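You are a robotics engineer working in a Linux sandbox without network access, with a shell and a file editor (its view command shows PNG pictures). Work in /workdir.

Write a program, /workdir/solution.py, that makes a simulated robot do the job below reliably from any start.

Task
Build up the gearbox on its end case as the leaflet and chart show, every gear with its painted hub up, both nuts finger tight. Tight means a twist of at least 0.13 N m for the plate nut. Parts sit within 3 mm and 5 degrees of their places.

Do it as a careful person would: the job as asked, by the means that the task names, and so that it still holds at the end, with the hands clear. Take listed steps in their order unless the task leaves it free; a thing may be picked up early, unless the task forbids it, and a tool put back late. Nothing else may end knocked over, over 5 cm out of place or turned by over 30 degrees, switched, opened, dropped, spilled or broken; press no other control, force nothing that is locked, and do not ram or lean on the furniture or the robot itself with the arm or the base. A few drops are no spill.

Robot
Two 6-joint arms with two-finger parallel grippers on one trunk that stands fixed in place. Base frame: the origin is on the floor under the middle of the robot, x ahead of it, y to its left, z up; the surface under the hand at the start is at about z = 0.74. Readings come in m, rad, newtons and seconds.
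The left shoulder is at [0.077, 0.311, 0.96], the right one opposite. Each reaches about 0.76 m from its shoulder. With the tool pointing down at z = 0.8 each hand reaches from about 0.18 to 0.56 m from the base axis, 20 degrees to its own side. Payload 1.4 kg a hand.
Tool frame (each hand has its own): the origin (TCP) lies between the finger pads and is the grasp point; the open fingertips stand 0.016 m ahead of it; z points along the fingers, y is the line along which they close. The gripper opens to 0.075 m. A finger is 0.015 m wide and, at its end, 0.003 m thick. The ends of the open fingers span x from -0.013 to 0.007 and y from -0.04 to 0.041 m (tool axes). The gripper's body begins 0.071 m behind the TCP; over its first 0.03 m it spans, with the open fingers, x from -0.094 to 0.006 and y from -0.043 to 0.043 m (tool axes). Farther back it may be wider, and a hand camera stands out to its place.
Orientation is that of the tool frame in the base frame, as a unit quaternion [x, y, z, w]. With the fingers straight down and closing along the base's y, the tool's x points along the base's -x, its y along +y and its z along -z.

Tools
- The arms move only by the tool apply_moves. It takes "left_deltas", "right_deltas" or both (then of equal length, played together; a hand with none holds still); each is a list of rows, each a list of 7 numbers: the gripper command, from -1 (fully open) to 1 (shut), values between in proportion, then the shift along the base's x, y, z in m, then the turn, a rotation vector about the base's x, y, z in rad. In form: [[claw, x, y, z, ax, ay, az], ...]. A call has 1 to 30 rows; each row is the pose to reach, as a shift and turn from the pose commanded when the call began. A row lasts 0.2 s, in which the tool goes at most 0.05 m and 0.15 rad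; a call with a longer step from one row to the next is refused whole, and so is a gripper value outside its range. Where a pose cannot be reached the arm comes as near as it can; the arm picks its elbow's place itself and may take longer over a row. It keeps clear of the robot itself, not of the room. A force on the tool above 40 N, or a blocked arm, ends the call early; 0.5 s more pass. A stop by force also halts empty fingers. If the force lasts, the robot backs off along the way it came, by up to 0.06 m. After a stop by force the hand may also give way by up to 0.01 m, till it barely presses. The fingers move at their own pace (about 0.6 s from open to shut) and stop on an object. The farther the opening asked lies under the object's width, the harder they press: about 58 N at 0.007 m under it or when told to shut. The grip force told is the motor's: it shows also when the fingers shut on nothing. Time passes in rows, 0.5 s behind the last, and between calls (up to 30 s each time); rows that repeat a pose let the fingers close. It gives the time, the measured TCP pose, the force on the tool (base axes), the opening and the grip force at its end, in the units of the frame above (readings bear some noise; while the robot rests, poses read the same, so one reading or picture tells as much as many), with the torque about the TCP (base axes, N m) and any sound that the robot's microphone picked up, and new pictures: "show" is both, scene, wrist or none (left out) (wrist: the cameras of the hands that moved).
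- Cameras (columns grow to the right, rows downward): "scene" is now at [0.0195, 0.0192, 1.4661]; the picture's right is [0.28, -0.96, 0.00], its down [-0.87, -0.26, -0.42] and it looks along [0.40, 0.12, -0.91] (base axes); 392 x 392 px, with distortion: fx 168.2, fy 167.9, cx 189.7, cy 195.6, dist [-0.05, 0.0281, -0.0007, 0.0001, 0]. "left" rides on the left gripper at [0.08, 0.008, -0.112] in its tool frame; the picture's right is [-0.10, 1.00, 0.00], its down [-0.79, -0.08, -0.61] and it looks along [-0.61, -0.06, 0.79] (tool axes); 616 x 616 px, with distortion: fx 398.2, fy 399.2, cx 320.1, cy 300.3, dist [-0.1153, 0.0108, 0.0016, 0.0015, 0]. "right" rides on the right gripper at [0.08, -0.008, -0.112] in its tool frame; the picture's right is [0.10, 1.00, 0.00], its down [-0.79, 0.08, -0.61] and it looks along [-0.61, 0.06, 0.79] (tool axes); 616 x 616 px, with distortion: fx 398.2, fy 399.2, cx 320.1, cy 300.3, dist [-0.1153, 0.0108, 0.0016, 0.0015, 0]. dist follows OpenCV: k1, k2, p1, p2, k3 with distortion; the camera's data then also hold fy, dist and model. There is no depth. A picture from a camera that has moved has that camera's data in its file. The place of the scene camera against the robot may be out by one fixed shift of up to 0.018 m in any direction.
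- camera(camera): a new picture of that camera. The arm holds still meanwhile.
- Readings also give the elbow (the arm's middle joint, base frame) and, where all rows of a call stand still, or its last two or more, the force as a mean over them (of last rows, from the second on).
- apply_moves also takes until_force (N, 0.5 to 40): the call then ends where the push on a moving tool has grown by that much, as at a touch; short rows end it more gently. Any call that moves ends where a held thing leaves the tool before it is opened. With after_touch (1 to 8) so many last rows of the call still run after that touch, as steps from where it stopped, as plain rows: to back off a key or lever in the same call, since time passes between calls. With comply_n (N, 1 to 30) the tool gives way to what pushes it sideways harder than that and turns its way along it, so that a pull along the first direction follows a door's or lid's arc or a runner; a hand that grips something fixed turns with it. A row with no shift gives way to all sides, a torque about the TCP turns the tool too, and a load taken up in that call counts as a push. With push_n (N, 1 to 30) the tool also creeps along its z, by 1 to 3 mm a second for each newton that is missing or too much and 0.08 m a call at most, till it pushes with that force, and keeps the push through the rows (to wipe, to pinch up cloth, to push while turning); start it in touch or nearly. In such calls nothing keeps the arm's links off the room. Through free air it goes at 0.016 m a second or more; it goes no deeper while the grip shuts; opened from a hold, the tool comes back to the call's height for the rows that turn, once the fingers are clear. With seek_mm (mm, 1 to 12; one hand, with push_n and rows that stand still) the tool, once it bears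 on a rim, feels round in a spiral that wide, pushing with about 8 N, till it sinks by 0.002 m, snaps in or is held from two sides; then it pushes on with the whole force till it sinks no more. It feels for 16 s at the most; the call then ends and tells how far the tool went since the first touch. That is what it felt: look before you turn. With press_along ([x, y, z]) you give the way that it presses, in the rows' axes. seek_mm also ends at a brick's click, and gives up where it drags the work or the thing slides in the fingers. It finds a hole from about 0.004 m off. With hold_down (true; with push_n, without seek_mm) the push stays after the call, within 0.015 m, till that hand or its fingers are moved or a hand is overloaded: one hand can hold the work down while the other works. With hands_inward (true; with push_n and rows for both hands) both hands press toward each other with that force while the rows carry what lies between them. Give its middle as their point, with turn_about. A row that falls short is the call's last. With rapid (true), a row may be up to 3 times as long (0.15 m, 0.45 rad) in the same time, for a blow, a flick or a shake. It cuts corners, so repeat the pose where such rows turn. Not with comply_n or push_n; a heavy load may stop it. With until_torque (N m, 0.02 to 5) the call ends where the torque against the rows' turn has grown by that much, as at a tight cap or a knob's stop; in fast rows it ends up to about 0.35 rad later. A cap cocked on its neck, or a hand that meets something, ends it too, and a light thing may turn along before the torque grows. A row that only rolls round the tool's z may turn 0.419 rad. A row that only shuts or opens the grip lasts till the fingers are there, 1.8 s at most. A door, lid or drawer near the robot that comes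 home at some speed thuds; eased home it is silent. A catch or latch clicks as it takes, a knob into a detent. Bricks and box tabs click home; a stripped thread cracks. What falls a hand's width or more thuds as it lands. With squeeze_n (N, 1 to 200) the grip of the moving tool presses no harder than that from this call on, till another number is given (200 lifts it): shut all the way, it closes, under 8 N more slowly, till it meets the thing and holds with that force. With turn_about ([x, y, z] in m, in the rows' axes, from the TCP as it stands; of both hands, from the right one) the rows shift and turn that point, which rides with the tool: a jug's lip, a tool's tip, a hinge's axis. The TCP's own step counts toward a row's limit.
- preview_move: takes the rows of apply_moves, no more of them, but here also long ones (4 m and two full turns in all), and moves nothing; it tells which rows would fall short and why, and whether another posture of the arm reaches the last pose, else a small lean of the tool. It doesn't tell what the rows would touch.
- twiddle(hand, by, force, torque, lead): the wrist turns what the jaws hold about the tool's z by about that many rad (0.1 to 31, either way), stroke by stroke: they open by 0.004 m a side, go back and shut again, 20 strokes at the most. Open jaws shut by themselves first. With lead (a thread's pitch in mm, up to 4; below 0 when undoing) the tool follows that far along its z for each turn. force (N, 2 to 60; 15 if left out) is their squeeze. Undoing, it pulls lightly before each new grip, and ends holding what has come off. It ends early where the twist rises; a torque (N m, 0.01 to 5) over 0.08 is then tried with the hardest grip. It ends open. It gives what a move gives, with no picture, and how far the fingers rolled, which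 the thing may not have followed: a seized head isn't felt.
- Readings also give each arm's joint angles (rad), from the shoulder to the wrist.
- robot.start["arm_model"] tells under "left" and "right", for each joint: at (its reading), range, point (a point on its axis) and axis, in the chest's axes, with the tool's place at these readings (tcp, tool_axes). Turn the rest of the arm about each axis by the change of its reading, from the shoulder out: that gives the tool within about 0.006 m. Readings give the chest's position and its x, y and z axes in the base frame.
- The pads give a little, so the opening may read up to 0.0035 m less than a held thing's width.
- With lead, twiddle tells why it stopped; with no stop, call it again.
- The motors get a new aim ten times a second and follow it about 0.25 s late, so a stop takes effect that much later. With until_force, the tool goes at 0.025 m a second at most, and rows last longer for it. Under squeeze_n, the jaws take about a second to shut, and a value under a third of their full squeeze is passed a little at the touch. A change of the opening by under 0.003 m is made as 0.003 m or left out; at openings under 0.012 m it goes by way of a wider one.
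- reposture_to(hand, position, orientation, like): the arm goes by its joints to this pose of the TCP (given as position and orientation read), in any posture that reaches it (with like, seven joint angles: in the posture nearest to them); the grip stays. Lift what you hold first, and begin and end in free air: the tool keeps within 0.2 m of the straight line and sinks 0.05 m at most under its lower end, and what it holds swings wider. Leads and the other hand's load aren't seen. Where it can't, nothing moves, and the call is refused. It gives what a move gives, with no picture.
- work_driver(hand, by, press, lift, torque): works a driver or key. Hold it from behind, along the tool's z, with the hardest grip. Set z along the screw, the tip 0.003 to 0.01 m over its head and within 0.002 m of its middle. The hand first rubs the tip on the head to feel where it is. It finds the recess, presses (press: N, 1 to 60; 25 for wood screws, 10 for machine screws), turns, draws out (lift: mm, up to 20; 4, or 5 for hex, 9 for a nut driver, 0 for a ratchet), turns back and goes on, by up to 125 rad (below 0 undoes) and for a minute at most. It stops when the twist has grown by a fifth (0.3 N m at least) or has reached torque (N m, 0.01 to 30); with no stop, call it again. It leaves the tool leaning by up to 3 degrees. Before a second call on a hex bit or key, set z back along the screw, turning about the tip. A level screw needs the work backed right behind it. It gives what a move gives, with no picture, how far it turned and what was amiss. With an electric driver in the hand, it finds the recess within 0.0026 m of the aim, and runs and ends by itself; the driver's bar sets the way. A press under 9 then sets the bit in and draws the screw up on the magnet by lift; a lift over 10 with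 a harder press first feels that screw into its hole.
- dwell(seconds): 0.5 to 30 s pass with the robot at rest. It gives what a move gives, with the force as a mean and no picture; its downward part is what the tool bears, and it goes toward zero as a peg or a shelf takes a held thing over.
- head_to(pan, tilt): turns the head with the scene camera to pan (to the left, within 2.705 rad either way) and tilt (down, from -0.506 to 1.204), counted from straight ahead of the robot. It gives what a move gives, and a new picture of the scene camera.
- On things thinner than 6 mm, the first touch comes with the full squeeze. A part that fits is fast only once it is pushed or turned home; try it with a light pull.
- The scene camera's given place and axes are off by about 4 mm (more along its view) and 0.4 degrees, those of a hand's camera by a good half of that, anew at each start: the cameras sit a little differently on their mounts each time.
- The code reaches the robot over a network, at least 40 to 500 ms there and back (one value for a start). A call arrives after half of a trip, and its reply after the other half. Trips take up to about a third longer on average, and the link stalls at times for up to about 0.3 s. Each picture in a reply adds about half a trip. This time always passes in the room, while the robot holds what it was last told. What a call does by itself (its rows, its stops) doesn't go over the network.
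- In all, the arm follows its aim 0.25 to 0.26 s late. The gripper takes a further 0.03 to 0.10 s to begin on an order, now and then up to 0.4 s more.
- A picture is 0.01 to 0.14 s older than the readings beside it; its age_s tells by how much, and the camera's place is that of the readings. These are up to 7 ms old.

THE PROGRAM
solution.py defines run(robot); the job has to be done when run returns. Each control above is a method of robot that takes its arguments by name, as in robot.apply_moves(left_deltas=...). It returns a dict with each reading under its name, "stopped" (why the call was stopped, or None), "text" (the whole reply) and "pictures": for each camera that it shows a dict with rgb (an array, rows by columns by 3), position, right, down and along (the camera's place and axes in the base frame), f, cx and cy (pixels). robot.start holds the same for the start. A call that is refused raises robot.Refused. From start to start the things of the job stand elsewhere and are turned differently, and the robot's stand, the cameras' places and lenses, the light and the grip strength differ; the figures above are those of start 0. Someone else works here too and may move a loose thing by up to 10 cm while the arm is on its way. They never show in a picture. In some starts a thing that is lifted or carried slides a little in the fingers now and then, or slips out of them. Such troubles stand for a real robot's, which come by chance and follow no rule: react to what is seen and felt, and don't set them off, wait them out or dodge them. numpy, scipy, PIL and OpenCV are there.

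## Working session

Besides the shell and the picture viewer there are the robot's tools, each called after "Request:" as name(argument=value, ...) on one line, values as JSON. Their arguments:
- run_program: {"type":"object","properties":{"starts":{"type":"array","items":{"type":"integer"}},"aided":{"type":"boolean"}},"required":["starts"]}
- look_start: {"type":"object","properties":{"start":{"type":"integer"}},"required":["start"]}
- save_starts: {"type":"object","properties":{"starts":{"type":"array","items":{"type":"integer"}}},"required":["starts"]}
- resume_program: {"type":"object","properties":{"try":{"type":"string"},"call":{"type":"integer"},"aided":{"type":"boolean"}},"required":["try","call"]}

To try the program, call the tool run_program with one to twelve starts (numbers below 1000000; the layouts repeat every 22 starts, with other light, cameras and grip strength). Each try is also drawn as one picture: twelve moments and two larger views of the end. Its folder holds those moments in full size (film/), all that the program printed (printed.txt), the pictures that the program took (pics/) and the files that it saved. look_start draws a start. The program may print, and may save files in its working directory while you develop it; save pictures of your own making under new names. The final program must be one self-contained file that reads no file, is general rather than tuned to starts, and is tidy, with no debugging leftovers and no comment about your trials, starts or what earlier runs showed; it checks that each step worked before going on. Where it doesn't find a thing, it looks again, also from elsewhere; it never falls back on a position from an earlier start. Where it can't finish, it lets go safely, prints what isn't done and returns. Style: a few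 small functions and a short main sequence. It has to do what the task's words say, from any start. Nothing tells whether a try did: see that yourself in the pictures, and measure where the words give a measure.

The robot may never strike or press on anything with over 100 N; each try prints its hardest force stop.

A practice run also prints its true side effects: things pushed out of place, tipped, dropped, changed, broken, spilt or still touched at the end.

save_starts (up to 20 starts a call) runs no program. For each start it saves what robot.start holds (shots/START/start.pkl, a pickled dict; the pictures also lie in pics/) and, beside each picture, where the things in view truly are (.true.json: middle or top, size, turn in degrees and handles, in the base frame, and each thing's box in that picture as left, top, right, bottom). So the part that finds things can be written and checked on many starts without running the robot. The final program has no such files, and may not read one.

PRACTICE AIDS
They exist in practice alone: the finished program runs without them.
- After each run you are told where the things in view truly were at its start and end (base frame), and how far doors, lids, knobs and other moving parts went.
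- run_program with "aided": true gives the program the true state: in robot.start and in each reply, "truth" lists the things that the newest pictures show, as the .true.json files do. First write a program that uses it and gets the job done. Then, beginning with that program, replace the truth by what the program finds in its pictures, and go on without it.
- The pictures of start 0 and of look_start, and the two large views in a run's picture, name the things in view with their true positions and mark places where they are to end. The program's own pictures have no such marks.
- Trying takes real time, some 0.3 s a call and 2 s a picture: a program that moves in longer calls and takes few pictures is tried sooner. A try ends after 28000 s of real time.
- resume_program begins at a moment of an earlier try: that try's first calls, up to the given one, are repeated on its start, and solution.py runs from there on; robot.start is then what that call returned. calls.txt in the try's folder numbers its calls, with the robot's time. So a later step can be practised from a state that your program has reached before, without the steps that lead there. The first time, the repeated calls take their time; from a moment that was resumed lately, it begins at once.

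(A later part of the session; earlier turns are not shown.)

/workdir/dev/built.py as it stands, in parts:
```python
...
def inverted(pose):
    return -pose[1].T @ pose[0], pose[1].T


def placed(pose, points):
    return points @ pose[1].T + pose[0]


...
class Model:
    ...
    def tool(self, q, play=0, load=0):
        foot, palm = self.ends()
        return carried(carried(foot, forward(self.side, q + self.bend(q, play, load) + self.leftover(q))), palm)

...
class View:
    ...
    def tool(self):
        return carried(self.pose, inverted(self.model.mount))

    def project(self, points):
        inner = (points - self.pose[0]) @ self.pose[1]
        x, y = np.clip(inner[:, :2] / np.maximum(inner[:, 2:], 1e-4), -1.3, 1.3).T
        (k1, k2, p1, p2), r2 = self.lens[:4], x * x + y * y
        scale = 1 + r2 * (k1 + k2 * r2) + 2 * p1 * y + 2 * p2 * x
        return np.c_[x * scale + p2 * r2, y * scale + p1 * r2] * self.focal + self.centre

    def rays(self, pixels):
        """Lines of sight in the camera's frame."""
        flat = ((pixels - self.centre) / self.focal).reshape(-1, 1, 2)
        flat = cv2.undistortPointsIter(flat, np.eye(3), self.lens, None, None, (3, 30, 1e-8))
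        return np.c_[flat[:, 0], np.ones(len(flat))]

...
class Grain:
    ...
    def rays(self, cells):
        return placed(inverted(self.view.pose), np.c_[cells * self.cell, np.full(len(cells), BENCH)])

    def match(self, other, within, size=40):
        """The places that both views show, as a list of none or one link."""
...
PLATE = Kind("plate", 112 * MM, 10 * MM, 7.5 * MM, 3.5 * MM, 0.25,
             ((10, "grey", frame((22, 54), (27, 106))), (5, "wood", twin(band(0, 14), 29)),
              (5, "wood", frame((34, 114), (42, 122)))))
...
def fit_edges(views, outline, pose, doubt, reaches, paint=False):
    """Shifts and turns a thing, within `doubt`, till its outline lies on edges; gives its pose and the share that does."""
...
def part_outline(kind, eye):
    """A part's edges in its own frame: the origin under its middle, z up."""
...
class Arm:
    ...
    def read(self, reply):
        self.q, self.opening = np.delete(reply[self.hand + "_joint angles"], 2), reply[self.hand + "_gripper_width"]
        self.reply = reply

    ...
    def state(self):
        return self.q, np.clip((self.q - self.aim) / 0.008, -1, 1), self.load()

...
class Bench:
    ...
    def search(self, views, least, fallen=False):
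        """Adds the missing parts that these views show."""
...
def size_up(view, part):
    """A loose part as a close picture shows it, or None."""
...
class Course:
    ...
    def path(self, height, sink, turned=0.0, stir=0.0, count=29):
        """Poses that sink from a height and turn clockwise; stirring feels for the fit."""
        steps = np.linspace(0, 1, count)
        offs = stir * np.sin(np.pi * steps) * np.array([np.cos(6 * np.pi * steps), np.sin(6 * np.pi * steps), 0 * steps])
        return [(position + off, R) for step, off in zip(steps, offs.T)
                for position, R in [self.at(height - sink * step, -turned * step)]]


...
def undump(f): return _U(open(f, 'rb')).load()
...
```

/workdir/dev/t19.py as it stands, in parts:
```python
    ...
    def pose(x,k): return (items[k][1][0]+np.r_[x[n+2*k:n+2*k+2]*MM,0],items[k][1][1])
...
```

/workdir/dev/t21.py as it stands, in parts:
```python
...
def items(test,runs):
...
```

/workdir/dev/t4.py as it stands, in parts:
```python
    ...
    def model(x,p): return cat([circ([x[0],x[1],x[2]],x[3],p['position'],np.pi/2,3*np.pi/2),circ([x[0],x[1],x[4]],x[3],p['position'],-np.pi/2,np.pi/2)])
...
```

View /workdir/runs/053_start68/film.png

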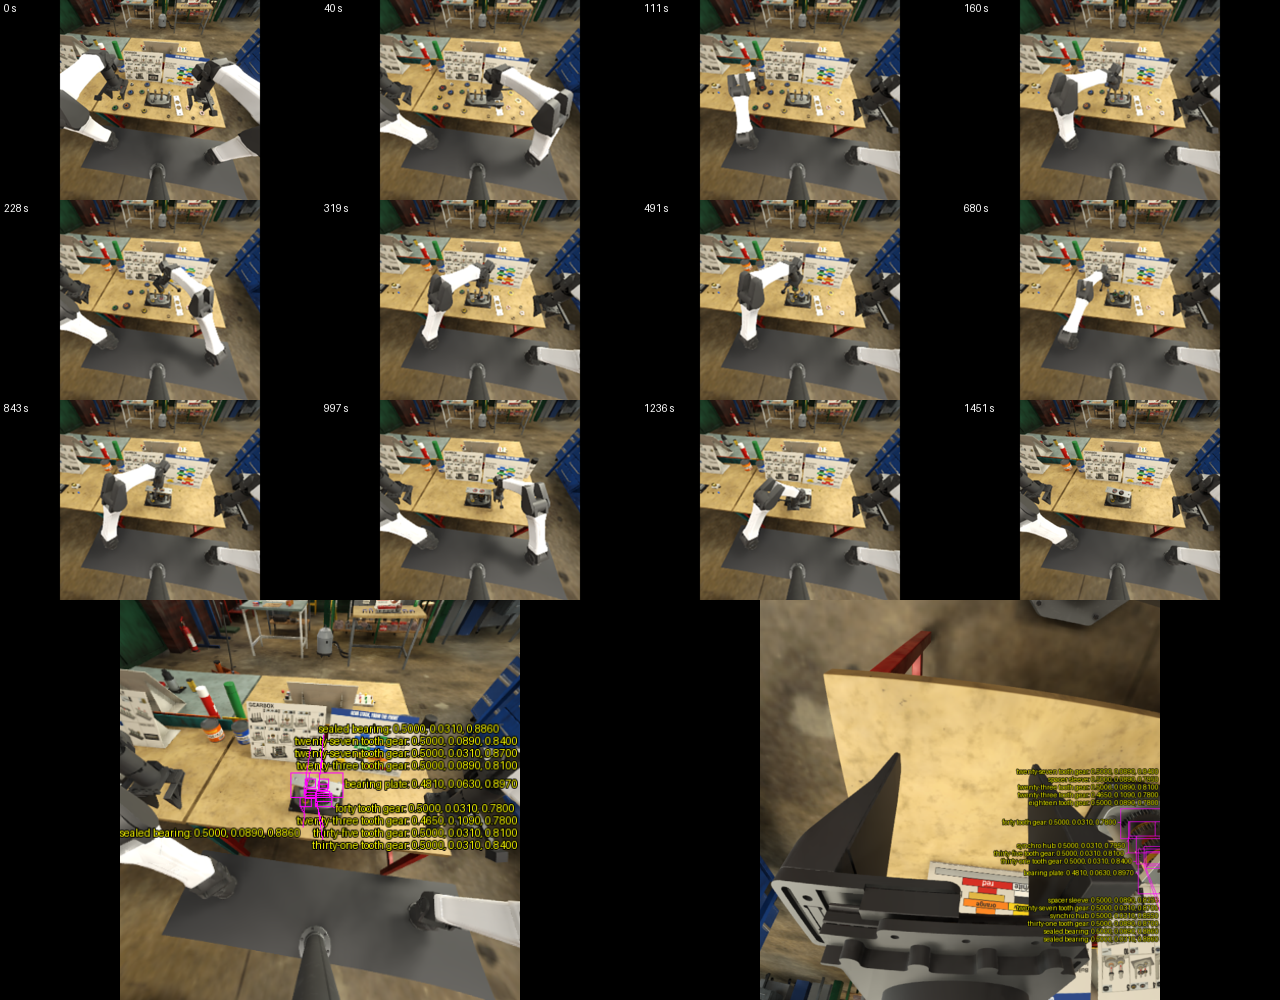

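```bash
cd /workdir && cat src/c_view.py | sed -n 1,262p; grep "^#" runs/053_start78/log.txt | tail -14; ls runs/053_start78/k*see.pkl | tail -3
```

```text
# ---------------------------------------------------------------- pictures

FINGER = np.array([[7, 0, 16], [7, 3, 16], [-4, 0, 16], [-4, 3, 16], [7, 0, -50], [7, 24, -50],
                   [-45, 0, -18], [-70, 0, -28], [-94, 0, -45], [-94, 22, -50]]) * MM
FINGERTIP = np.array([[5.1, 0.5, 15.7], [5.1, 2.8, 15.7], [-4.4, 0.3, 15.7], [6.6, 10, -15], [-30, 2, -5]]) * MM
FULL_OPENING, PALM_ROW = 0.075, 415
BENCH_TINT = np.array([1.0, 0.84, 0.53], np.float32)


def fingers(points, opening):
    """Points of one finger (across, outward, along) on both fingers, in the tool's frame."""
    return [(points + [0, opening / 2, 0]) * [1, way, 1] for way in (-1, 1)]


class View:
    """A hand camera's picture with the camera's pose."""

    def __init__(self, picture, model, q, play, load, opening):
        self.rgb, self.model, self.state = picture["rgb"], model, (q, play, load)
        self.focal, self.centre = np.array([picture["f"], picture["fy"]]), np.array([picture["cx"], picture["cy"]])
        self.lens, self.extra = np.array(picture["dist"], float), model.leftover(q)
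        self.update()
        self.clear = np.ones(self.rgb.shape[:2], np.uint8)
        for finger in fingers(FINGER, opening + (6 * MM if load else 0)):
            self.hide(placed(self.tool(), finger))
        self.clear[PALM_ROW:] = 0
        self.clear = cv2.erode(self.clear, np.ones((7, 7)), borderValue=0)
        self.white = self.find_white()

    def find_white(self):
        """How bright each channel is, judged by the bench top; red and green may be burnt out on most of it."""
        pixels = spread(np.arange(0, self.rgb.shape[1], 4), np.arange(0, PALM_ROW, 4))
        x, y, _ = self.on_bench(self.rays(pixels)).T
        rgb = self.rgb[pixels[:, 1], pixels[:, 0]][(abs(x - 0.5) < 0.25) & (abs(y - 0.17) < 0.52)] + 1.0
        red, green, blue = rgb.T
        wood = rgb[(abs(green / red - 0.88) < 0.15) & (abs(blue / green - 0.64) < 0.12) & (red > 110)]
        if len(wood) < 120:
            return np.full(3, 215.0)
        dimmest = wood[wood[:, 0] <= max(250, np.percentile(wood[:, 0], 3))]
        return np.median(dimmest / dimmest[:, 2:], 0) * np.median(wood[:, 2]) / BENCH_TINT

    def update(self):
        self.pose, self.slopes = self.model.camera(*self.state, self.extra)

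    def tool(self):
        return carried(self.pose, inverted(self.model.mount))

    def project(self, points):
        inner = (points - self.pose[0]) @ self.pose[1]
        x, y = np.clip(inner[:, :2] / np.maximum(inner[:, 2:], 1e-4), -1.3, 1.3).T
        (k1, k2, p1, p2), r2 = self.lens[:4], x * x + y * y
        scale = 1 + r2 * (k1 + k2 * r2) + 2 * p1 * y + 2 * p2 * x
        return np.c_[x * scale + p2 * r2, y * scale + p1 * r2] * self.focal + self.centre

    def rays(self, pixels):
        """Lines of sight in the camera's frame."""
        flat = ((pixels - self.centre) / self.focal).reshape(-1, 1, 2)
        flat = cv2.undistortPointsIter(flat, np.eye(3), self.lens, None, None, (3, 30, 1e-8))
        return np.c_[flat[:, 0], np.ones(len(flat))]

    def on_bench(self, rays):
        way = rays @ self.pose[1].T
        return self.pose[0] + way * (self.pose[0][2] - BENCH) / np.maximum(-way[:, 2:], 1e-3)

    def sample(self, image, pixels):
        pixels = pixels.astype(np.float32)
        return cv2.remap(image, pixels[..., 0], pixels[..., 1], cv2.INTER_LINEAR)

    def hide(self, points):
        """Marks what lies behind a convex thing as not seen."""
        if ((points - self.pose[0]) @ self.pose[1][:, 2] > 0.02).all():
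            cv2.fillConvexPoly(self.clear, cv2.convexHull(self.project(points).astype(np.int32)), 0)

    def sees(self, points):
        return self.sample(self.clear, self.project(points)[None])[0] > 0

    def colours(self):
        """The picture in even light; what is burnt out but not white is taken to be the bench top."""
        colours = cv2.transform(np.float32(self.rgb), np.diag(1 / self.white))
        burnt = (self.rgb[..., 0] > 250) & (self.rgb[..., 2] < 220)
        wood = colours[burnt, 2:] * BENCH_TINT / BENCH_TINT[2]
        colours[burnt] = np.maximum(colours[burnt], wood * (self.rgb[burnt] > 250))
        return colours

    def contrasts(self, paint):
        """The picture in which to look for edges: those of paint show best without light and shade."""
        colours = cv2.transform(np.float32(self.rgb), np.diag(1 / self.white))
        return colours - colours.mean(2, keepdims=True) if paint else np.sqrt(colours)

    def footprint(self):
        """Corners of the box round the part of the bench that is seen well."""
        eye, last = self.pose[0], self.rgb.shape[1] - 1
        reach = self.on_bench(self.rays(spread(np.linspace(0, last, 9), np.linspace(0, PALM_ROW, 5))))[:, :2] - eye[:2]
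        reach *= np.minimum(1, 2.1 * (eye[2] - BENCH) / length(reach))[:, None]
        return eye[:2] + reach.min(0), eye[:2] + reach.max(0)

    def from_above(self, corner, shape, cell, height=0.0):
        """The pixel under each cell of a level grid (rows along x, columns along y), worked out for every fourth."""
        x, y = (corner[k] + cell * np.arange(-2.5, shape[k] + 6, 4) for k in (0, 1))
        pixels = self.project(spread(x, y, [BENCH + height])).reshape(len(x), len(y), 2).astype(np.float32)
        return cv2.resize(pixels, None, fx=4, fy=4)[4:4 + shape[0], 4:4 + shape[1]]


def fingertip_shift(views):
    """How far the open fingertips lie from where the camera's given place puts them, in the tool's axes."""
    view, half = views[0], 16
    dark = -np.percentile([v.rgb.mean(2) for v in views], 70, axis=0).astype(np.float32)
    tips, found = [], []
    for finger in fingers(FINGERTIP, FULL_OPENING):
        outline = view.project(placed(view.tool(), finger))
        drawn = np.zeros(np.array(dark.shape) * 4, np.float32)
        cv2.fillConvexPoly(drawn, cv2.convexHull(np.rint(outline * 4 + 1.5).astype(np.int32)), 1)
        drawn = cv2.GaussianBlur(cv2.resize(drawn, dark.shape[::-1], interpolation=cv2.INTER_AREA), (0, 0), 1.0)
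        x, y = outline[0].astype(int)
        scores = cv2.matchTemplate(dark[y - 2 * half:y + 2 * half, x - 2 * half:x + 2 * half],
                                   drawn[y - half:y + half, x - half:x + half], cv2.TM_CCOEFF_NORMED)
        tips.append(finger[0])
        found.append(outline[0] + peak(scores)[0][::-1] - half)
    seen, slopes = jacobian(lambda d: view.project(placed(view.tool(), tips + d)).ravel(), np.zeros(3))
    return np.linalg.lstsq(slopes, np.ravel(found) - seen, rcond=None)[0]


def woodiness(colours):
    """From 0 to 1: how much a colour is like the bench top's, in light or shade."""
    r, g, b = cv2.split(np.log(colours / BENCH_TINT + 0.02))
    return np.exp(-sum(np.square(off * off) for off in ((r - g) / 0.16, (g - b - 0.02) / 0.22, (g + 0.1) / 0.55)))


# ---------------------------------------------------------------- the map of the bench top's grain

class Grain:
    """The fine pattern of the bench top as one view shows it, on a level grid."""

    def __init__(self, view, cell):
        low, high = view.footprint()
        self.view, self.cell, self.first = view, cell, np.floor(low / cell).astype(int)
        pixels = view.from_above(self.first * cell, ((high - low) / cell).astype(int) + 2, cell)
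        colours = view.sample(cv2.GaussianBlur(view.colours(), (0, 0), 0.7), pixels)
        bare = ((woodiness(colours) > 0.3) & (view.sample(view.clear, pixels) > 0)).astype(np.uint8)
        bare = cv2.morphologyEx(bare, cv2.MORPH_CLOSE, disc(2 * MM / cell))
        self.bare = cv2.erode(bare, disc(8 * MM / cell), borderValue=0)
        grey = np.log((colours[..., 1] + colours[..., 2]) / 2 + 0.02) * self.bare
        fine, coarse = (cv2.GaussianBlur(grey, (0, 0), s) / (cv2.GaussianBlur(np.float32(self.bare), (0, 0), s) + 1e-4)
                        for s in (1.0, 6.0))
        pattern = (fine - coarse) * self.bare
        self.image = pattern / (0.02 + cv2.GaussianBlur(pattern * pattern, (0, 0), 4.0) / 0.02)

    def window(self, image, first, size):
        """A square of the grid, with zeros where it lies outside this view's part."""
        row, column = first - self.first
        shift = np.float32([[1, 0, -column], [0, 1, -row]])
        return cv2.warpAffine(image, shift, (size, size), flags=cv2.INTER_NEAREST)

    def rays(self, cells):
        return placed(inverted(self.view.pose), np.c_[cells * self.cell, np.full(len(cells), BENCH)])

    def match(self, other, within, size=40):
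        """The places that both views show, as a list of none or one link."""
        reach, pairs = int(within / self.cell) + 1, []
        low = np.maximum(self.first, other.first - reach)
        high = np.minimum(self.first + self.bare.shape, other.first + other.bare.shape + reach) - size
        for first in spread(*(np.arange(a, b, size * 2 // 3) for a, b in zip(low, high))):
            if self.window(self.bare, first, size).mean() < 0.5 or other.window(other.bare, first, size).mean() < 0.4:
                continue
            scores = cv2.matchTemplate(other.window(other.image, first - reach, size + 2 * reach),
                                       self.window(self.image, first, size), cv2.TM_CCORR_NORMED)
            at, score = peak(scores)
            if score > 0.45 and 0 < at.min() and at.max() < 2 * reach:
                pairs.append([first + (size - 1) / 2, first + (size - 1) / 2 + at - reach])
        if len(pairs) < 6:
            return []
        here, there = np.array(pairs).transpose(1, 0, 2)
        good = cv2.estimateAffine2D(here.copy(), there.copy(), ransacReprojThreshold=1.0 + reach / 20)[1].ravel() > 0
        return [(self.view, self.rays(here[good]), other.view, other.rays(there[good]))] if good.sum() >= 6 else []


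def disc(radius):
    return cv2.getStructuringElement(cv2.MORPH_ELLIPSE, (2 * int(round(radius)) + 1,) * 2)


def peak(scores):
    """Row and column of the highest score, between cells, and that score."""
    at = np.array(np.unravel_index(np.argmax(scores), scores.shape))
    top, fine = scores[tuple(at)], at.astype(float)
    for axis, step in enumerate(np.eye(2, dtype=int)):
        if 0 < at[axis] < scores.shape[axis] - 1:
            before, after = scores[tuple(at - step)], scores[tuple(at + step)]
            fine[axis] += (before - after) / (2 * (before - 2 * top + after) - 1e-9)
    return fine, top


def bench_spots(view, rays):
    """Where rays meet the bench, how that moves with the camera's shift and turn, and how far off it is."""
    spots = view.on_bench(rays)
    way = spots - view.pose[0]
    shift = np.eye(3)[:2] - way[:, :2, None] / way[:, 2, None, None] * UP
    return spots[:, :2], np.concatenate([shift, np.cross(way[:, None], shift)], 2), length(way)


def adjust(views, links, rounds, slack):
    """Fits the views' poses and their arms' models so that linked landmarks meet; other views stay put."""
    models = list({id(v.model): v.model for v in views}.values())
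    owns = {id(m): np.arange(30) + 30 * k for k, m in enumerate(models)}
    owns.update({id(v): np.arange(6) + 30 * len(models) + 6 * k for k, v in enumerate(views)})
    prior = block_diag(*[m.weight for m in models], *[np.diag(Model.SCATTER ** -2.0)] * len(views))
    x = np.concatenate([m.values for m in models] + [v.extra for v in views])
    mean = np.concatenate([m.mean for m in models] + [np.zeros(6)] * len(views))
    for k in range(rounds):
        H, g = prior.copy(), prior @ (x - mean)
        for a, rays_a, b, rays_b in links:
            (spots_a, slopes_a, far_a), (spots_b, slopes_b, far_b) = bench_spots(a, rays_a), bench_spots(b, rays_b)
            miss, sigma = spots_a - spots_b, np.hypot(far_a, far_b) / 500 + 0.3 * MM
            weight = 1 / np.hypot(sigma, length(miss) / max(1.0, slack * 0.5 ** k))
            D = np.concatenate([slopes_a, -slopes_b], 2)
            # Misses count in proportion to the cameras' height, or the whole map would shrink.
            D[:, :, [2, 8]] -= miss[:, :, None] / (a.pose[0][2] + b.pose[0][2] - 2 * BENCH)
            D = (D * weight[:, None, None]).reshape(-1, 12)
            chain = np.zeros((12, len(x)))
            for view, rows in ((a, chain[:6]), (b, chain[6:])):
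                if id(view) in owns:
                    rows[:, owns[id(view.model)]], rows[:, owns[id(view)]] = view.slopes, view.slopes[:, :6]
            H += chain.T @ (D.T @ D) @ chain
            g += chain.T @ (D.T @ (miss * weight[:, None]).ravel())
        x = x - np.linalg.solve(H, g)
        for model in models:
            model.values = x[owns[id(model)]]
        for view in views:
            view.extra = x[owns[id(view)]]
            view.update()
    doubt = np.linalg.inv(H)
    for model in models:
        model.mean, model.weight = model.values, np.linalg.inv(doubt[np.ix_(owns[id(model)], owns[id(model)])])
    for view in views:
        view.model.leftovers = np.vstack([np.r_[view.state[0], view.extra], view.model.leftovers])


def calibrate(views):
    """Learns both arms' true poses from views that overlap; gives the views' grain, to be the map."""
    models = list({id(v.model): v.model for v in views}.values())
    for model in models:
        model.mount = model.mount[0] - fingertip_shift([v for v in views if v.model is model]), model.mount[1]
    for cell, within in ((2.0, 60), (1.6, 12), (1.2, 4)):
        for view in views:
            view.update()
        pairs = combinations([Grain(view, cell * MM) for view in views], 2)
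        links = [link for a, b in pairs for link in a.match(b, within * MM)]
        for model in models:
            model.doubt()
        adjust(views, links, 10, within)
    return [Grain(view, cell * MM) for view in views]


def locate(view, grains):
    """Refines a new view's pose, and with it the arm's model, against the map."""
    grain, size = Grain(view, grains[0].cell), 400
    first = grain.first + np.array(grain.bare.shape) // 2 - size // 2
    own = grain.window(grain.bare, first, size)
    best = sorted(grains, key=lambda g: np.count_nonzero(g.window(g.bare, first, size) & own))[-5:]
    adjust([view], [link for other in best for link in grain.match(other, 6 * MM)], 6, 6)


#   > plate left False cost 0.7 [44.   5.2] [620.   21.9]
#   room 20
#    loc 0 [ 0.  0. -0. -0. -0.  0.]
#    see 0.76 plate [-11.3  -1.   -3.8  -3.3  12.3   0.2]
#   > plate left True cost 2.3 [35.   5.2] [608.6  20.9]
#   room 20
#    loc 0 [ 0. -0.  0. -0. -0.  0.]
#    see 0.85 plate [ 13.4  -1.1   4.6  -0.4 -17.8  -4.7]
#   > plate left False cost 0.8 [44.   4.9] [622.1  19.8]
#   room 20
#    loc 0 [ 0. -0.  0. -0. -0.  0.]
#    see 0.81 plate [-13.4   1.3  -4.8   1.   17.4   4.3]
# STUCK the plate cannot be brought to its place
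#   room 20
runs/053_start78/k419_see.pkl
runs/053_start78/k420_see.pkl
runs/053_start78/k421_see.pkl
```

```bash
cd /workdir && cat dev/ov.py dev/lib.py; cat > dev/t60.py <<'E'
import sys; sys.path.insert(0,'/workdir/dev')
exec(open('/workdir/dev/lib.py').read())
ims=[]
for f in sys.argv[1:]:
    view,part=undump(f)
    seen=size_up(view,part)
    im=view.rgb.copy()
    for p,c in ((part,(255,0,255)),(seen,(0,255,0))):
        if p:
            e=part_outline(p.kind,placed(inverted(p.pose),view.pose[0]))
            for x,y in view.project(placed(p.pose,e[:,:3])): cv2.circle(im,(int(x),int(y)),1,c,-1)
    ims.append(im); print(view.pose[0]*1e3, seen.pose[0]*1e3)
cv2.imwrite('/workdir/pics/m.png',np.hstack(ims)[...,::-1])
E
python dev/t60.py runs/053_start78/k420_see.pkl runs/053_start78/k421_see.pkl
```

```text
import sys; sys.path.insert(0,'/workdir/dev')
from lib import *
def crop(view,centre,sets,half=70,sc=4,label='',gamma=.7):
    c=np.clip(view.project(centre[None])[0].astype(int),half,616-half); x0,y0=c-half
    im=cv2.resize(view.rgb[y0:y0+2*half,x0:x0+2*half],None,fx=sc,fy=sc,interpolation=cv2.INTER_CUBIC)
    im=np.ascontiguousarray((255*(im[...,::-1]/255.)**gamma).astype(np.uint8))
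    for pts,col in sets:
        for p in view.project(pts): cv2.circle(im,tuple(np.rint((p-(x0,y0)+.5)*sc-.5).astype(int).tolist()),1,col,-1)
    im=np.ascontiguousarray(im[::-1,::-1]); cv2.putText(im,label,(3,14),0,.5,(0,0,255),1); return im
def sheet(ims,cols,out='/workdir/pics/m.png'):
    ims=list(ims)
    while len(ims)%cols: ims.append(ims[0]*0)
    cv2.imwrite(out,np.vstack([np.hstack(ims[i:i+cols]) for i in range(0,len(ims),cols)]))
def outl(view,kind,pose): return placed(pose,part_outline(kind,placed(inverted(pose),view.pose[0]))[:,:3])
def caseo(view,case): return placed(case,case_outline(placed(inverted(case),view.pose[0]))[:,:3])
def show(f,**k):
    o=undump(f); v=o[0]; lab=f.split('/')[-2][4:]+f.split('/')[-1][:-4]
    if '_see' in f or '_grip' in f: return crop(v,o[1].pose[0]+UP*.01,[(outl(v,o[1].kind,o[1].pose),(255,0,255))],label=lab,**k)
    if '_over' in f:
        P=carried(v.tool(),o[1].pose); return crop(v,P[0],[(outl(v,o[1].kind,P),(255,0,255)),(caseo(v,o[2]),(0,255,0))],label=lab,**k)
    if '_after' in f: return crop(v,o[1][-1].pose[0]+UP*.01,[(outl(v,o[1][-1].kind,o[1][-1].pose),(255,0,255)),(caseo(v,o[2]),(0,255,0))],label=lab,**k)
if __name__=='__main__':
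    cols,half,sc=map(int,sys.argv[1:4])
    sheet([show(f,half=half,sc=sc) for f in sys.argv[4:]],cols)
import glob,sys,os,pickle,time
_src=''.join(open(f).read() for f in sorted(glob.glob('/workdir/src/*.py'))+['/workdir/dev/hook.py'])
open('/workdir/dev/built.py','w').write(_src)
sys.path.insert(0,'/workdir/dev')
from built import *
np.set_printoptions(precision=2,suppress=True,linewidth=200)
def nominal(h,s=0):
    st=pickle.load(open(f'/workdir/shots/{s}/start.pkl','rb')); p=st['pictures'][h]
    tool=(np.array(st[h+'_position']),Rotation.from_quat(st[h+'_orientation']).as_matrix())
    return carried(inverted(tool),(np.array(p['position']),Rotation.from_matrix(np.array([p['right'],p['down'],p['along']]).T).as_matrix()))
def oldviews(run):
    L=[e for e in pickle.load(open(run+'/log.pkl','rb')) if e['h'] in e['pics']]
    M={h:Model(sd,nominal(h)) for h,sd in(('left',1),('right',-1))}; V=[]
    for e in L:
        h=e['h']; q=np.delete(e['o'][h+'_joint angles'],2)
        v=View(e['pics'][h],M[h],q,np.clip((q-e['qc'])/.008,-1,1),0,e['o'][h+'_gripper_width']); v.truth=e.get('truth'); v.h=h; V.append(v)
    return M,V
[473.76  14.77 847.51] [622.08  19.79 744.16]
[484.37  12.11 845.08] [608.67  21.11 739.31]
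```

View /workdir/pics/m.png

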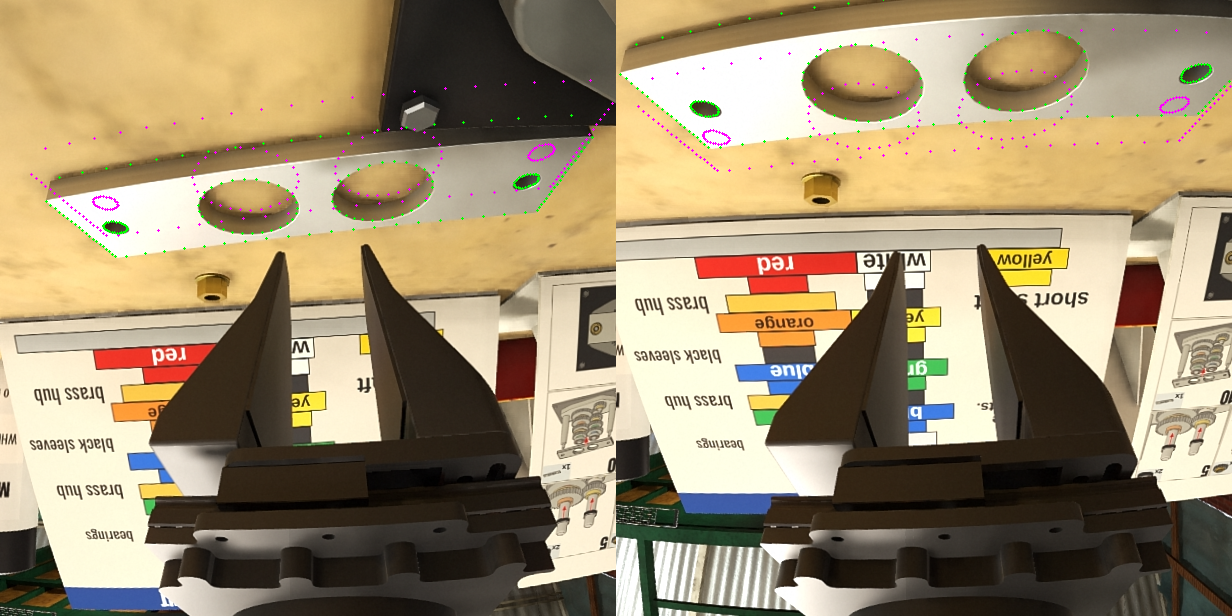

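```bash
cd /workdir && cat src/b_model.py; cat > dev/t61.py <<'E'
import sys; sys.path.insert(0,'/workdir/dev')
from lib import *
for f in sorted(glob.glob('/workdir/runs/053_start78/k*see.pkl'))[-32:]:
    view,part=undump(f)
    if part.kind is not PLATE: print(f[-12:],part.kind.name); continue
    seen=size_up(view,part)
    if not seen: print('none'); continue
    P,s=fit_edges([view],lambda e:part_outline(PLATE,e),seen.pose,[.01]*3+[.2]*3,(3,2,2))
    print(f[-12:-8],'%.2f'%s,P[0]*1e3,P[1][:2,2]*1e3,'q',view.state[0],view.state[1].round(1),view.extra*1e3)
E
python dev/t61.py | (head -8; tail -3); grep "^#" runs/053_start78/log.txt | sed -n '/> plate/,+16p' | head -20
```

```text
def twists(points, axes, at):
    """Shift of the point `at` and turn, per radian about each axis."""
    return np.r_[np.cross(axes, at - points).T, axes.T]


class Model:
    """Where an arm's tool and camera truly are for given joint readings; learnt from the pictures."""

    ZERO, SAG, PLAY, BASE, PALM = (slice(a, a + 6) for a in range(0, 30, 6))
    DOUBT = np.r_[25, 10, 10, 50, 50, 50, 0.1, 1, 1, 6, 6, 0.1, 3, 1, 1, 2, 3, 2,
                  4, 4, 4, 12, 20, 0.1, 1, 1, 1, 4, 4, 4] * MM
    SCATTER = np.array([1.2, 0.7, 0.7, 1.5, 1.5, 1.8]) * MM

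    def __init__(self, side, mount):
        self.side, self.mount, self.shoulder = side, mount, SHOULDER * [1, side, 1]
        self.values = np.zeros(30)
        self.doubt()

    def doubt(self):
        self.mean, self.weight, self.leftovers = np.zeros(30), np.diag(self.DOUBT ** -2.0), np.zeros((0, 12))

    def ends(self):
        """How the arm's foot and its palm sit, against the drawing."""
        foot = carried(shifted((self.shoulder, np.eye(3)), self.values[self.BASE]), (-self.shoulder, np.eye(3)))
        return foot, shifted((np.zeros(3), np.eye(3)), self.values[self.PALM])

    def torques(self, q, load):
        tool, points, axes = linkage(self.side, q)
        masses = np.array([0, 1.4, 1.0, 0.4, 0.4, 0.7, load])
        centres = np.array([points[0], points[1:3].mean(0), points[2:4].mean(0), points[3], points[4],
                            points[4] + 0.07 * tool[1][:, 2], tool[0]])
        moments = [masses[j:] @ (centres[j:] - points[j]) for j in range(6)]
        return (axes * np.cross(moments, -9.8 * UP)).sum(1)

    def leftover(self, q):
        """What the model left unexplained in the latest pictures taken near this posture."""
        seen, extras = self.leftovers[:, :6], self.leftovers[:, 6:]
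        near = 0.8 * np.exp(-np.sum((q - seen) ** 2, 1) / 0.25)
        return near * np.cumprod(1 - near) / (1 - near) @ extras

    def bend(self, q, play, load):
        v = self.values
        return v[self.ZERO] + v[self.SAG] * self.torques(q, load) + v[self.PLAY] * play

    def tool(self, q, play=0, load=0):
        foot, palm = self.ends()
        return carried(carried(foot, forward(self.side, q + self.bend(q, play, load) + self.leftover(q))), palm)

    def readings_for(self, pose, load=0):
        """The joint readings at which the tool truly has this pose."""
        foot, palm = self.ends()
        true = inverse(self.side, carried(carried(inverted(foot), pose), inverted(palm)))
        q = true - self.values[self.ZERO]
        return true - self.bend(q, 0, load) - self.leftover(q)

    def camera(self, q, play, load, extra):
        """The camera's pose, and how it moves with each of the model's values."""
        foot, palm = self.ends()
        tool, points, axes = linkage(self.side, q + self.bend(q, play, load) + extra)
        tool, shifts = carried(carried(foot, tool), palm), np.eye(6)[:, :3]
        pose = carried(tool, self.mount)
        joints = twists(placed(foot, points), axes @ foot[1].T, pose[0])
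        rigid = [np.c_[shifts @ R, twists(pivot, R.T, pose[0])] for pivot, R in ((self.shoulder, np.eye(3)), tool)]
        return pose, np.hstack([joints, joints * self.torques(q, load), joints * play] + rigid)


k365_see.pkl bearing
k378_see.pkl bearing
k392 0.82 [620.64  21.62 741.84] [-8.94 -5.39] q [0.57 1.28 0.49 0.76 1.92 0.52] [-0.2  1.  -1.   1.  -1.  -1. ] [0. 0. 0. 0. 0. 0.]
k393 0.83 [607.7   21.47 740.29] [ 1.4  -4.44] q [0.59 1.11 0.94 0.34 2.   0.48] [ 0.1 -0.5 -0.   1.  -0.9  1. ] [0. 0. 0. 0. 0. 0.]
k394 0.80 [617.61  21.42 741.14] [-9.55 -5.95] q [0.58 1.21 0.61 0.69 1.94 0.52] [ 0.8 -1.  -1.   1.   1.  -0.6] [0. 0. 0. 0. 0. 0.]
k395 0.81 [608.5   19.88 739.92] [-1.83 -0.81] q [0.59 1.09 0.95 0.34 2.01 0.49] [ 0.1 -0.9 -0.9  1.  -0.8  1. ] [0. 0. 0. 0. 0. 0.]
k396 0.82 [620.26  23.4  742.29] [-14.15  -5.48] q [0.57 1.23 0.58 0.71 1.93 0.51] [ 0.1 -1.  -1.   1.   0.9 -1. ] [0. 0. 0. 0. 0. 0.]
k397 0.77 [608.01  20.68 739.6 ] [-1.19 -2.5 ] q [0.59 1.1  0.94 0.35 2.   0.49] [ 0.  -1.  -0.6  1.  -1.   1. ] [0. 0. 0. 0. 0. 0.]
#   > plate left True cost 2.5 [35.  6.] [610.9  22.6]
#   room 20
#    loc 0 [ 0. -0.  0. -0. -0.  0.]
#    see 0.83 plate [  9.8  -1.    1.8   5.5  -8.5 -20.2]
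#   > plate left False cost 0.7 [44.   4.8] [620.7  21.6]
#   room 20
#    loc 0 [ 0.  -0.   0.  -0.2 -0.1  0.1]
#    see 0.83 plate [-13.   -0.2  -1.5  -1.    9.7   7.9]
#   > plate left True cost 2.2 [35.   5.3] [607.7  21.5]
#   room 20
#    loc 0 [ 0. -0.  0. -0. -0.  0.]
#    see 0.82 plate [ 10.   -0.    0.8   1.4 -10.2  -5.1]
#   > plate left False cost 0.7 [44.  5.] [617.6  21.4]
#   room 20
#    loc 0 [ 0. -0.  0. -0. -0.  0.]
#    see 0.83 plate [-9.2 -1.5 -1.2 -5.1  6.8  2. ]
#   > plate left True cost 2.3 [35.   5.1] [608.5  19.9]
#   > plate left False cost 0.7 [44.   5.2] [620.3  23.4]
#   room 20
#    loc 0 [ 0. -0.  0. -0. -0.  0.]
```

```bash
cd /workdir && cat > dev/t62.py <<'E'
import sys; sys.path.insert(0,'/workdir/dev')
from lib import *
for f,px in (('k420',(213,288)),('k421',(205,189))):
    view,part=undump(f'/workdir/runs/053_start78/{f}_see.pkl')
    w=view.pose[1]@view.rays(np.array([px],float))[0]
    print((view.pose[0]+w*(.747-view.pose[0][2])/w[2])*1e3, view.state[0], np.degrees(np.arccos(-view.tool()[1][2,2])), view.tool()[0]*1e3)
print((view.model.values*1e3).reshape(5,6))
arms,bench=undump(sorted(glob.glob('/workdir/runs/053_start78/k*state.pkl'))[-1])
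print(bench.case[0],[(p.kind.name,p.pose[0]*1e3) for p in bench.parts])
arms,bench=undump(sorted(glob.glob('/workdir/runs/053_start78/k*state.pkl'))[0])
print((arms[0].model.values*1e3).reshape(5,6))
E
python dev/t62.py; grep -v "^#" runs/053_start78/log.txt | tail -5 | cut -c1-150;  grep "^#.* see\|loc" runs/053_start78/log.txt | head -60 | sed 's/  */ /g' | cut -c1-70 | paste - - | tail -22
```

```text
[734.74 -52.85 747.  ] [0.58 1.27 0.55 0.73 1.93 0.52] 34.21177382230312 [599.89  19.66 800.45]
[703.05 -46.61 747.  ] [0.59 1.1  0.9  0.37 2.   0.49] 44.44362126969073 [616.91  17.19 821.47]
[[-36.48  13.16   9.15  65.6  -28.47  17.85]
 [  0.     0.47  -0.73  22.21   3.27  -0.  ]
 [  3.04   0.53  -1.61   1.97   2.63   2.3 ]
 [  2.91   0.35  -2.14   4.59 -17.13   0.  ]
 [  0.53   0.83   0.11  -5.83   2.47  -0.65]]
[0.49 0.17 0.74] [('plate', array([608.67,  21.11, 739.31])), ('nut', array([ 413.24, -147.17,  740.  ])), ('nut', array([709.09, -47.49, 740.  ]))]
[[-39.79  12.23   5.75  64.49 -24.11  15.34]
 [  0.     0.59   0.62  12.18   1.13  -0.  ]
 [  4.     1.26   0.03   1.24   3.18   3.76]
 [  3.21  -0.5   -2.86   2.56 -18.56   0.  ]
 [  0.11   0.6   -1.04  -3.62   1.14  -0.51]]
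418 1115.5 apply_moves {'left_deltas': 15, 'show': 'wrist'} None []
419 1120.9 apply_moves {'left_deltas': 15, 'show': 'wrist'} None []
420 1126.0 apply_moves {'left_deltas': 14, 'show': 'wrist'} None []
421 1131.3 apply_moves {'left_deltas': 14, 'show': 'wrist'} None []
422 1139.4 apply_moves {'left_deltas': 28, 'show': 'none'} None []
# loc 241 [ 0.8 -0.1 0.4 2.4 -1.9 -2. ]	# loc 273 [ 0.4 0.6 -0.3 1. -1. -1.2]
# loc 88 [ 0.6 0.7 -0.1 1.3 0.5 2.2]	# see 0.98 sleeve [ 0.1 1.5 0.8 -0. -0. -0. ]
# loc 79 [ 0. 1. -0.8 -0.8 1.9 2.8]	# see 1.00 orange gear [ 0.1 -0.9 0. -0. 0. -0. ]
# loc 314 [-1.2 -0.4 0.5 0. 0.1 4.8]	# loc 260 [ 0.2 -0.6 -0.4 -1.9 -0.5 -0.6]
# loc 74 [ 1.5 -0.7 0.2 -1. -3.4 -3. ]	# see 1.00 orange gear [ 0.3 -1.2 0.1 -0. 0. 0. ]
# loc 86 [-0.6 -0.2 -0.6 -1.2 2.7 -0.7]	# see 1.00 yellow gear [ 0.8 -1.7 -0.1 -0. 0. -0. ]
# loc 63 [-4.2 -0. -0.8 0.4 6.3 -1.6]	# see 0.73 sleeve [ 5.4 -0.5 -1.6 -0. -0. -0. ]
# loc 59 [-0.2 -0. 0.1 -0.4 0.6 0.4]	# see 1.00 sleeve [-2.4 -3.6 0.9 -0. -0. 0. ]
# loc 130 [-0.6 -1.1 -0.4 -1.5 3.9 -1.2]	# see 0.80 sleeve [ 3.8 0.2 -1.1 0. -0. 0.1]
# loc 65 [ 0.4 -0.4 0.4 -1.6 -1.7 0.2]	# see 1.00 sleeve [-1.4 -2. 0.6 -0. -0. 0. ]
# loc 128 [ 0.6 1.3 1. 0.3 -4.2 5.4]	# see 0.98 blue gear [ 0. -0.1 -0.3 0. -0. -0. ]
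# loc 353 [ 0.6 -0.2 -0.1 1.2 -2.7 -1.8]	# loc 292 [-0.5 -0.1 -0. -0.5 1.1 0. ]
# loc 127 [ 0.3 0.1 0.1 1.6 -0.2 -2.6]	# see 1.00 blue gear [-0.3 -0.4 -0.1 0. -0. 0. ]
# loc 124 [ 0.7 -1.8 0.3 -0.7 -1.4 -6. ]	# see 0.98 green gear [ 0.3 -0.2 -0.5 -0. -0. 0. ]
# loc 136 [ 0.4 0.4 0.2 -0.5 -0.1 1.1]	# see 0.90 brass hub [ 0.6 0.1 -0.8 0. -0. -0. ]
# loc 71 [ 0. 1. -0.5 3. 1.5 1.7]	# see 0.94 brass hub [-0.1 -0.8 -0. -0. -0. 0. ]
# loc 102 [-1.2 0.2 -1. 0.2 5.8 1.2]	# see 0.82 sleeve [ 3.5 -2.2 -1.3 -0. -0. 0. ]
# loc 68 [-0.9 -0.8 -0.1 -0.7 1.7 -3.1]	# see 0.93 sleeve [-2.6 -3. 1. -0. -0. 0. ]
# loc 95 [-1.2 -0.3 -1.2 -3.2 4.3 1.9]	# see 0.98 green gear [ 0. -0.2 -0.3 -0. -0. -0. ]
# loc 0 [-0.1 0. -0.1 0.1 0.3 -0. ]	# see 1.00 blue gear [ 5.1 -1.7 2.2 -0. -0. -0. ]
# loc 106 [-0.1 0.4 -0.4 1.6 0.2 -0.8]	# see 0.90 bearing [ 0.9 0. -0.2 -0. -0. -0. ]
# loc 107 [ 0.4 0. 0.2 1.1 -0.7 -1.7]	# see 0.84 bearing [ 1.1 0.7 -0.9 -0. 0. -0.1]
```

```bash
cd /workdir && cat > dev/t63.py <<'E'
import glob,re
n=0
for f in sorted(glob.glob('/workdir/runs/0[3-5]*/log.txt')):
    L=open(f).read().split('\n'); kind=None; last=None; down=None
    for i,l in enumerate(L):
        m=re.match(r'#\s+> (.*?) (left|right)',l)
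        if m: kind=m.group(1); last='>'
        elif l.startswith('#'):
            w=l.split()[1]
            if w=='held':
                v=[float(x) for x in re.search(r'\[(.*)\]',l).group(1).split()]
                if kind=='plate':
                    n+=1
                    if (v[0]**2+v[2]**2)**.5>2.6: print('sunk',f[14:-8],l[4:],[x[5:40] for x in L[i:i+14] if x.startswith(('#    on','# Try'))][:2])
            if w not in('room','loc'): last=w
        elif 'left the tool' in l and last not in('down',):
            print('LOST',f[14:-8],kind,last,l[:60])
print(n)
E
python dev/t63.py | sed 's/  */ /g'; ls runs | wc -l; du -sh runs; df -h /workdir | tail -1
```

```text
sunk 032_start16 held 0.57 [-2.6 -0.2 -1.2 -3.2 6.4 -5.1] ['on [-0. -1.4 -0.5 1.7 12.1 4.3] ']
sunk 032_start18 held 0.69 [0.9 0. 2.7 2.4 1.8 1.4] ['on [ -1.3 -0.6 -11.5 3.8 24.7 ']
LOST 032_start7 nut stroke 544 1634.9 apply_moves {'right_deltas': 29, 'show': 'none', 
LOST 032_start7 nut stroke 558 1676.8 apply_moves {'right_deltas': 29, 'show': 'none', 
LOST 032_start7 nut stroke 565 1697.9 apply_moves {'right_deltas': 29, 'show': 'none', 
LOST 032_start7 nut stroke 572 1718.9 apply_moves {'right_deltas': 29, 'show': 'none', 
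LOST 032_start7 nut stroke 593 1780.7 apply_moves {'right_deltas': 29, 'show': 'none', 
LOST 032_start7 nut stroke 600 1800.9 apply_moves {'right_deltas': 29, 'show': 'none', 
LOST 032_start7 nut stroke 607 1821.7 apply_moves {'right_deltas': 29, 'show': 'none', 
LOST 032_start7 nut stroke 614 1843.3 apply_moves {'right_deltas': 29, 'show': 'none', 
sunk 032_start9 held 0.94 [ 7.8 1.4 9.6 -10.2 329.3 0.6] ['on [ -1. -0.1 -11. -11.3 17.3 ']
LOST 033_start16 nut eased 214 1540.1 apply_moves {'left_deltas': 30, 'show': 'none', '
LOST 034_start16 None None 56 1590.2 apply_moves {'left_deltas': 2, 'show': 'wrist'} st
LOST 035_start23 sleeve stand 161 434.3 apply_moves {'right_deltas': 23, 'show': 'none'} s
LOST 035_start27 plate stand 405 1048.8 apply_moves {'left_deltas': 30, 'show': 'none'} s
LOST 035_start31 sleeve stand 228 608.8 apply_moves {'right_deltas': 25, 'show': 'none'} s
sunk 035_start31 held 0.70 [ 2.6 0. 0.2 4.9 4.8 -1.4] ['on [ 2.3 -1.9 0.3 -9.5 -18.9 ']
LOST 036_start29 plate stand 325 898.8 apply_moves {'right_deltas': 28, 'show': 'none'} s
LOST 036_start35 red gear case 51 186.5 apply_moves {'left_deltas': 9, 'show': 'none'} stop
LOST 040_start6 red gear stand 136 377.4 apply_moves {'left_deltas': 30, 'show': 'none'} st
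LOST 040_start6 red gear stand 167 457.8 apply_moves {'left_deltas': 30, 'show': 'none'} st
LOST 040_start6 red gear stand 200 534.5 apply_moves {'left_deltas': 26, 'show': 'none'} st
LOST 040_start6 red gear stand 235 625.9 apply_moves {'left_deltas': 30, 'show': 'none'} st
LOST 042_start47 bearing stand 376 1002.2 apply_moves {'right_deltas': 27, 'show': 'none'} 
LOST 042_start49 sleeve stand 158 481.3 apply_moves {'right_deltas': 29, 'show': 'none'} s
LOST 042_start49 nut stand 408 1143.4 apply_moves {'left_deltas': 21, 'show': 'none'} s
LOST 042_start53 sleeve stand 227 618.1 apply_moves {'right_deltas': 25, 'show': 'none'} s
LOST 049_start54 nut step 680 1722.2 apply_moves {'left_deltas': 2, 'show': 'none'} st
LOST 049_start54 nut step 714 1774.6 apply_moves {'left_deltas': 2, 'show': 'none'} st
LOST 049_start54 nut step 734 1801.9 apply_moves {'left_deltas': 2, 'show': 'none'} st
LOST 049_start54 nut step 735 1802.6 apply_moves {'left_deltas': 3, 'show': 'none'} st
LOST 049_start56 plate stand 472 1347.9 apply_moves {'left_deltas': 15, 'show': 'none'} s
LOST 049_start56 plate stand 482 1377.0 apply_moves {'left_deltas': 15, 'show': 'none'} s
LOST 049_start57 plate stand 322 897.7 apply_moves {'right_deltas': 25, 'show': 'none'} s
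LOST 049_start59 nut stand 494 1354.6 apply_moves {'right_deltas': 9, 'show': 'none'} s
LOST 051_start10 white gear stand 56 168.2 apply_moves {'left_deltas': 30, 'show': 'none'} sto
LOST 051_start16 white gear stand 132 387.7 apply_moves {'left_deltas': 30, 'show': 'none'} st
LOST 052_start8 white gear stand 38 112.0 apply_moves {'left_deltas': 30, 'show': 'none'} sto
LOST 052_start8 white gear stand 50 145.0 apply_moves {'left_deltas': 9, 'show': 'none'} stop
sunk 053_start68 held 0.80 [ 2.2 -0.1 3.9 -3. -0.8 -2.5] ['on [ 2.8 -1.5 -6.8 -9.9 -16.7 ', 'ing again: the plate slipped out']
LOST 053_start68 plate poise 324 850.3 apply_moves {'left_deltas': 6, 'show': 'none'} sto
LOST 053_start74 nut step 642 1568.5 apply_moves {'left_deltas': 2, 'show': 'none'} st
59
169
18G	runs
/dev/vda        252G   20G   62G  24% /
```

```bash
cd /workdir && grep -B12 -A14 "^51 186" runs/036_start35/log.txt | grep -v "loc \|room" | cut -c1-120; cat > dev/t64.py <<'E'
import glob,re,collections
import numpy as np
D=collections.defaultdict(list); S=collections.defaultdict(list)
for f in sorted(glob.glob('/workdir/runs/04[2-9]*/log.txt')+glob.glob('/workdir/runs/053*/log.txt')):
    L=open(f).read().split('\n'); kind=None
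    for i,l in enumerate(L):
        m=re.match(r'#\s+> (.*?) (left|right)',l)
        if m: kind=m.group(1)
        elif l.startswith('#    held'):
            v=[float(x) for x in re.search(r'\[(.*)\]',l).group(1).split()]
            D[kind].append((np.hypot(v[0],v[2]),float(l.split()[2])))
        elif l.startswith('#    seat'): S[kind].append(float(l.split()[2]))
for k,v in D.items():
    v=np.array(v); print(k,len(v),np.percentile(v[:,0],[50,90,97,100]).round(1),'share',np.percentile(v[:,1],[0,5,50]).round(2),'seat',np.percentile(S[k] or [0],[0,5,25,50]).round(2))
E
python dev/t64.py
```

```text
#    see 1.00 [-0.5 -1.8 -0.  -0.   0.   0. ]
45 168.9 apply_moves {'left_deltas': 5, 'show': 'none'} None []
46 171.6 apply_moves {'left_deltas': 9, 'show': 'none'} None []
#    poise [ 0.3 -0.7 11.2] [ 2.   3.5 -3.8  8.4 -0.4  0.6]
47 173.7 apply_moves {'left_deltas': 6, 'show': 'none'} None []
#    landed [ 1.3 -1.5  1.3 -4.1  7.4  3.2]
48 175.4 apply_moves {'left_deltas': 3, 'show': 'none', 'squeeze_n': 200} None []
#    down [ 1.9 -0.4  1.8  1.7  6.8  3.3] width 29.0 [-2.6, -1.0, 2.7]
49 180.0 apply_moves {'left_deltas': 16, 'show': 'none'} None []
50 182.7 apply_moves {'left_deltas': 9, 'show': 'wrist'} None []
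#    held 0.97 [ 2.  -0.1  4.6  2.3  2.1 -1.2]
#    case 0.79 [-0.8  1.4  0.8 -1.1  1.5  2. ]
51 186.5 apply_moves {'left_deltas': 9, 'show': 'none'} stopped in row 9 (left hand): the held thing left the tool; the 
#    poise [ 6.7 -1.9 22.2] [ 2.7  8.1  0.4  7.  -0.8  0.8]
52 189.2 apply_moves {'left_deltas': 9, 'show': 'none'} None []
#    poise [ 7.9 -3.9 22. ] [ 1.5 11.7  4.  10.6 -2.1  0.8]
53 191.9 apply_moves {'left_deltas': 9, 'show': 'none'} None []
#    poise [ 6.4 -2.3 18.9] [ 1.  12.   7.6 11.8 -3.4  0.4]
54 194.6 apply_moves {'left_deltas': 9, 'show': 'none'} None []
#    poise [ 5.4 -2.1 18.1] [ 0.9 12.  11.2 12.  -3.5  0. ]
55 197.3 apply_moves {'left_deltas': 9, 'show': 'none'} None []
#    poise [ 4.3 -1.8 17.4] [ 0.8 12.  12.  12.  -3.6 -1. ]
56 199.1 apply_moves {'left_deltas': 3, 'show': 'none'} None []
57 200.7 apply_moves {'left_deltas': 2, 'show': 'none'} None []
58 201.8 reposture_to {'hand': 'left', 'position': [0.5210146080614053, 0.17670724715892158, 0.9839398676847981], 'like'
59 204.0 apply_moves {'left_deltas': 6, 'show': 'none'} None []
# Trying again: the red gear slipped out
yellow gear 74 [1.  2.8 4.  5. ] share [0.23 0.47 0.78] seat [0.19 0.54 0.86 0.96]
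red gear 36 [0.9 3.7 5.2 7. ] share [0.86 0.9  0.95] seat [0.17 0.23 0.98 0.98]
white gear 35 [1.1 2.  2.7 3.3] share [0.57 0.65 0.83] seat [0.   0.   0.42 0.72]
brass hub 85 [0.9 2.6 3.9 5.2] share [0.67 0.77 0.92] seat [0.13 0.45 0.58 0.76]
sleeve 140 [1.1 2.6 3.3 3.5] share [0.56 0.64 0.81] seat [0.29 0.55 0.84 0.92]
orange gear 35 [1.  2.9 5.5 6.4] share [0.86 0.89 0.95] seat [0.26 0.97 0.99 1.  ]
blue gear 69 [0.8 1.7 3.3 4.8] share [0.84 0.87 0.93] seat [0.22 0.87 0.96 0.96]
green gear 69 [0.8 2.  2.6 3.7] share [0.72 0.8  0.89] seat [0.13 0.64 0.87 0.93]
bearing 71 [0.7 1.7 2.6 4. ] share [0.55 0.67 0.86] seat [0.29 0.35 0.76 0.87]
plate 32 [0.7 1.6 2.  4.5] share [0.58 0.61 0.72] seat [0.31 0.51 0.62 0.66]
nut 62 [0.8 2.3 2.6 3.6] share [0.47 0.58 0.7 ] seat [0.58 0.58 0.58 0.58]
```

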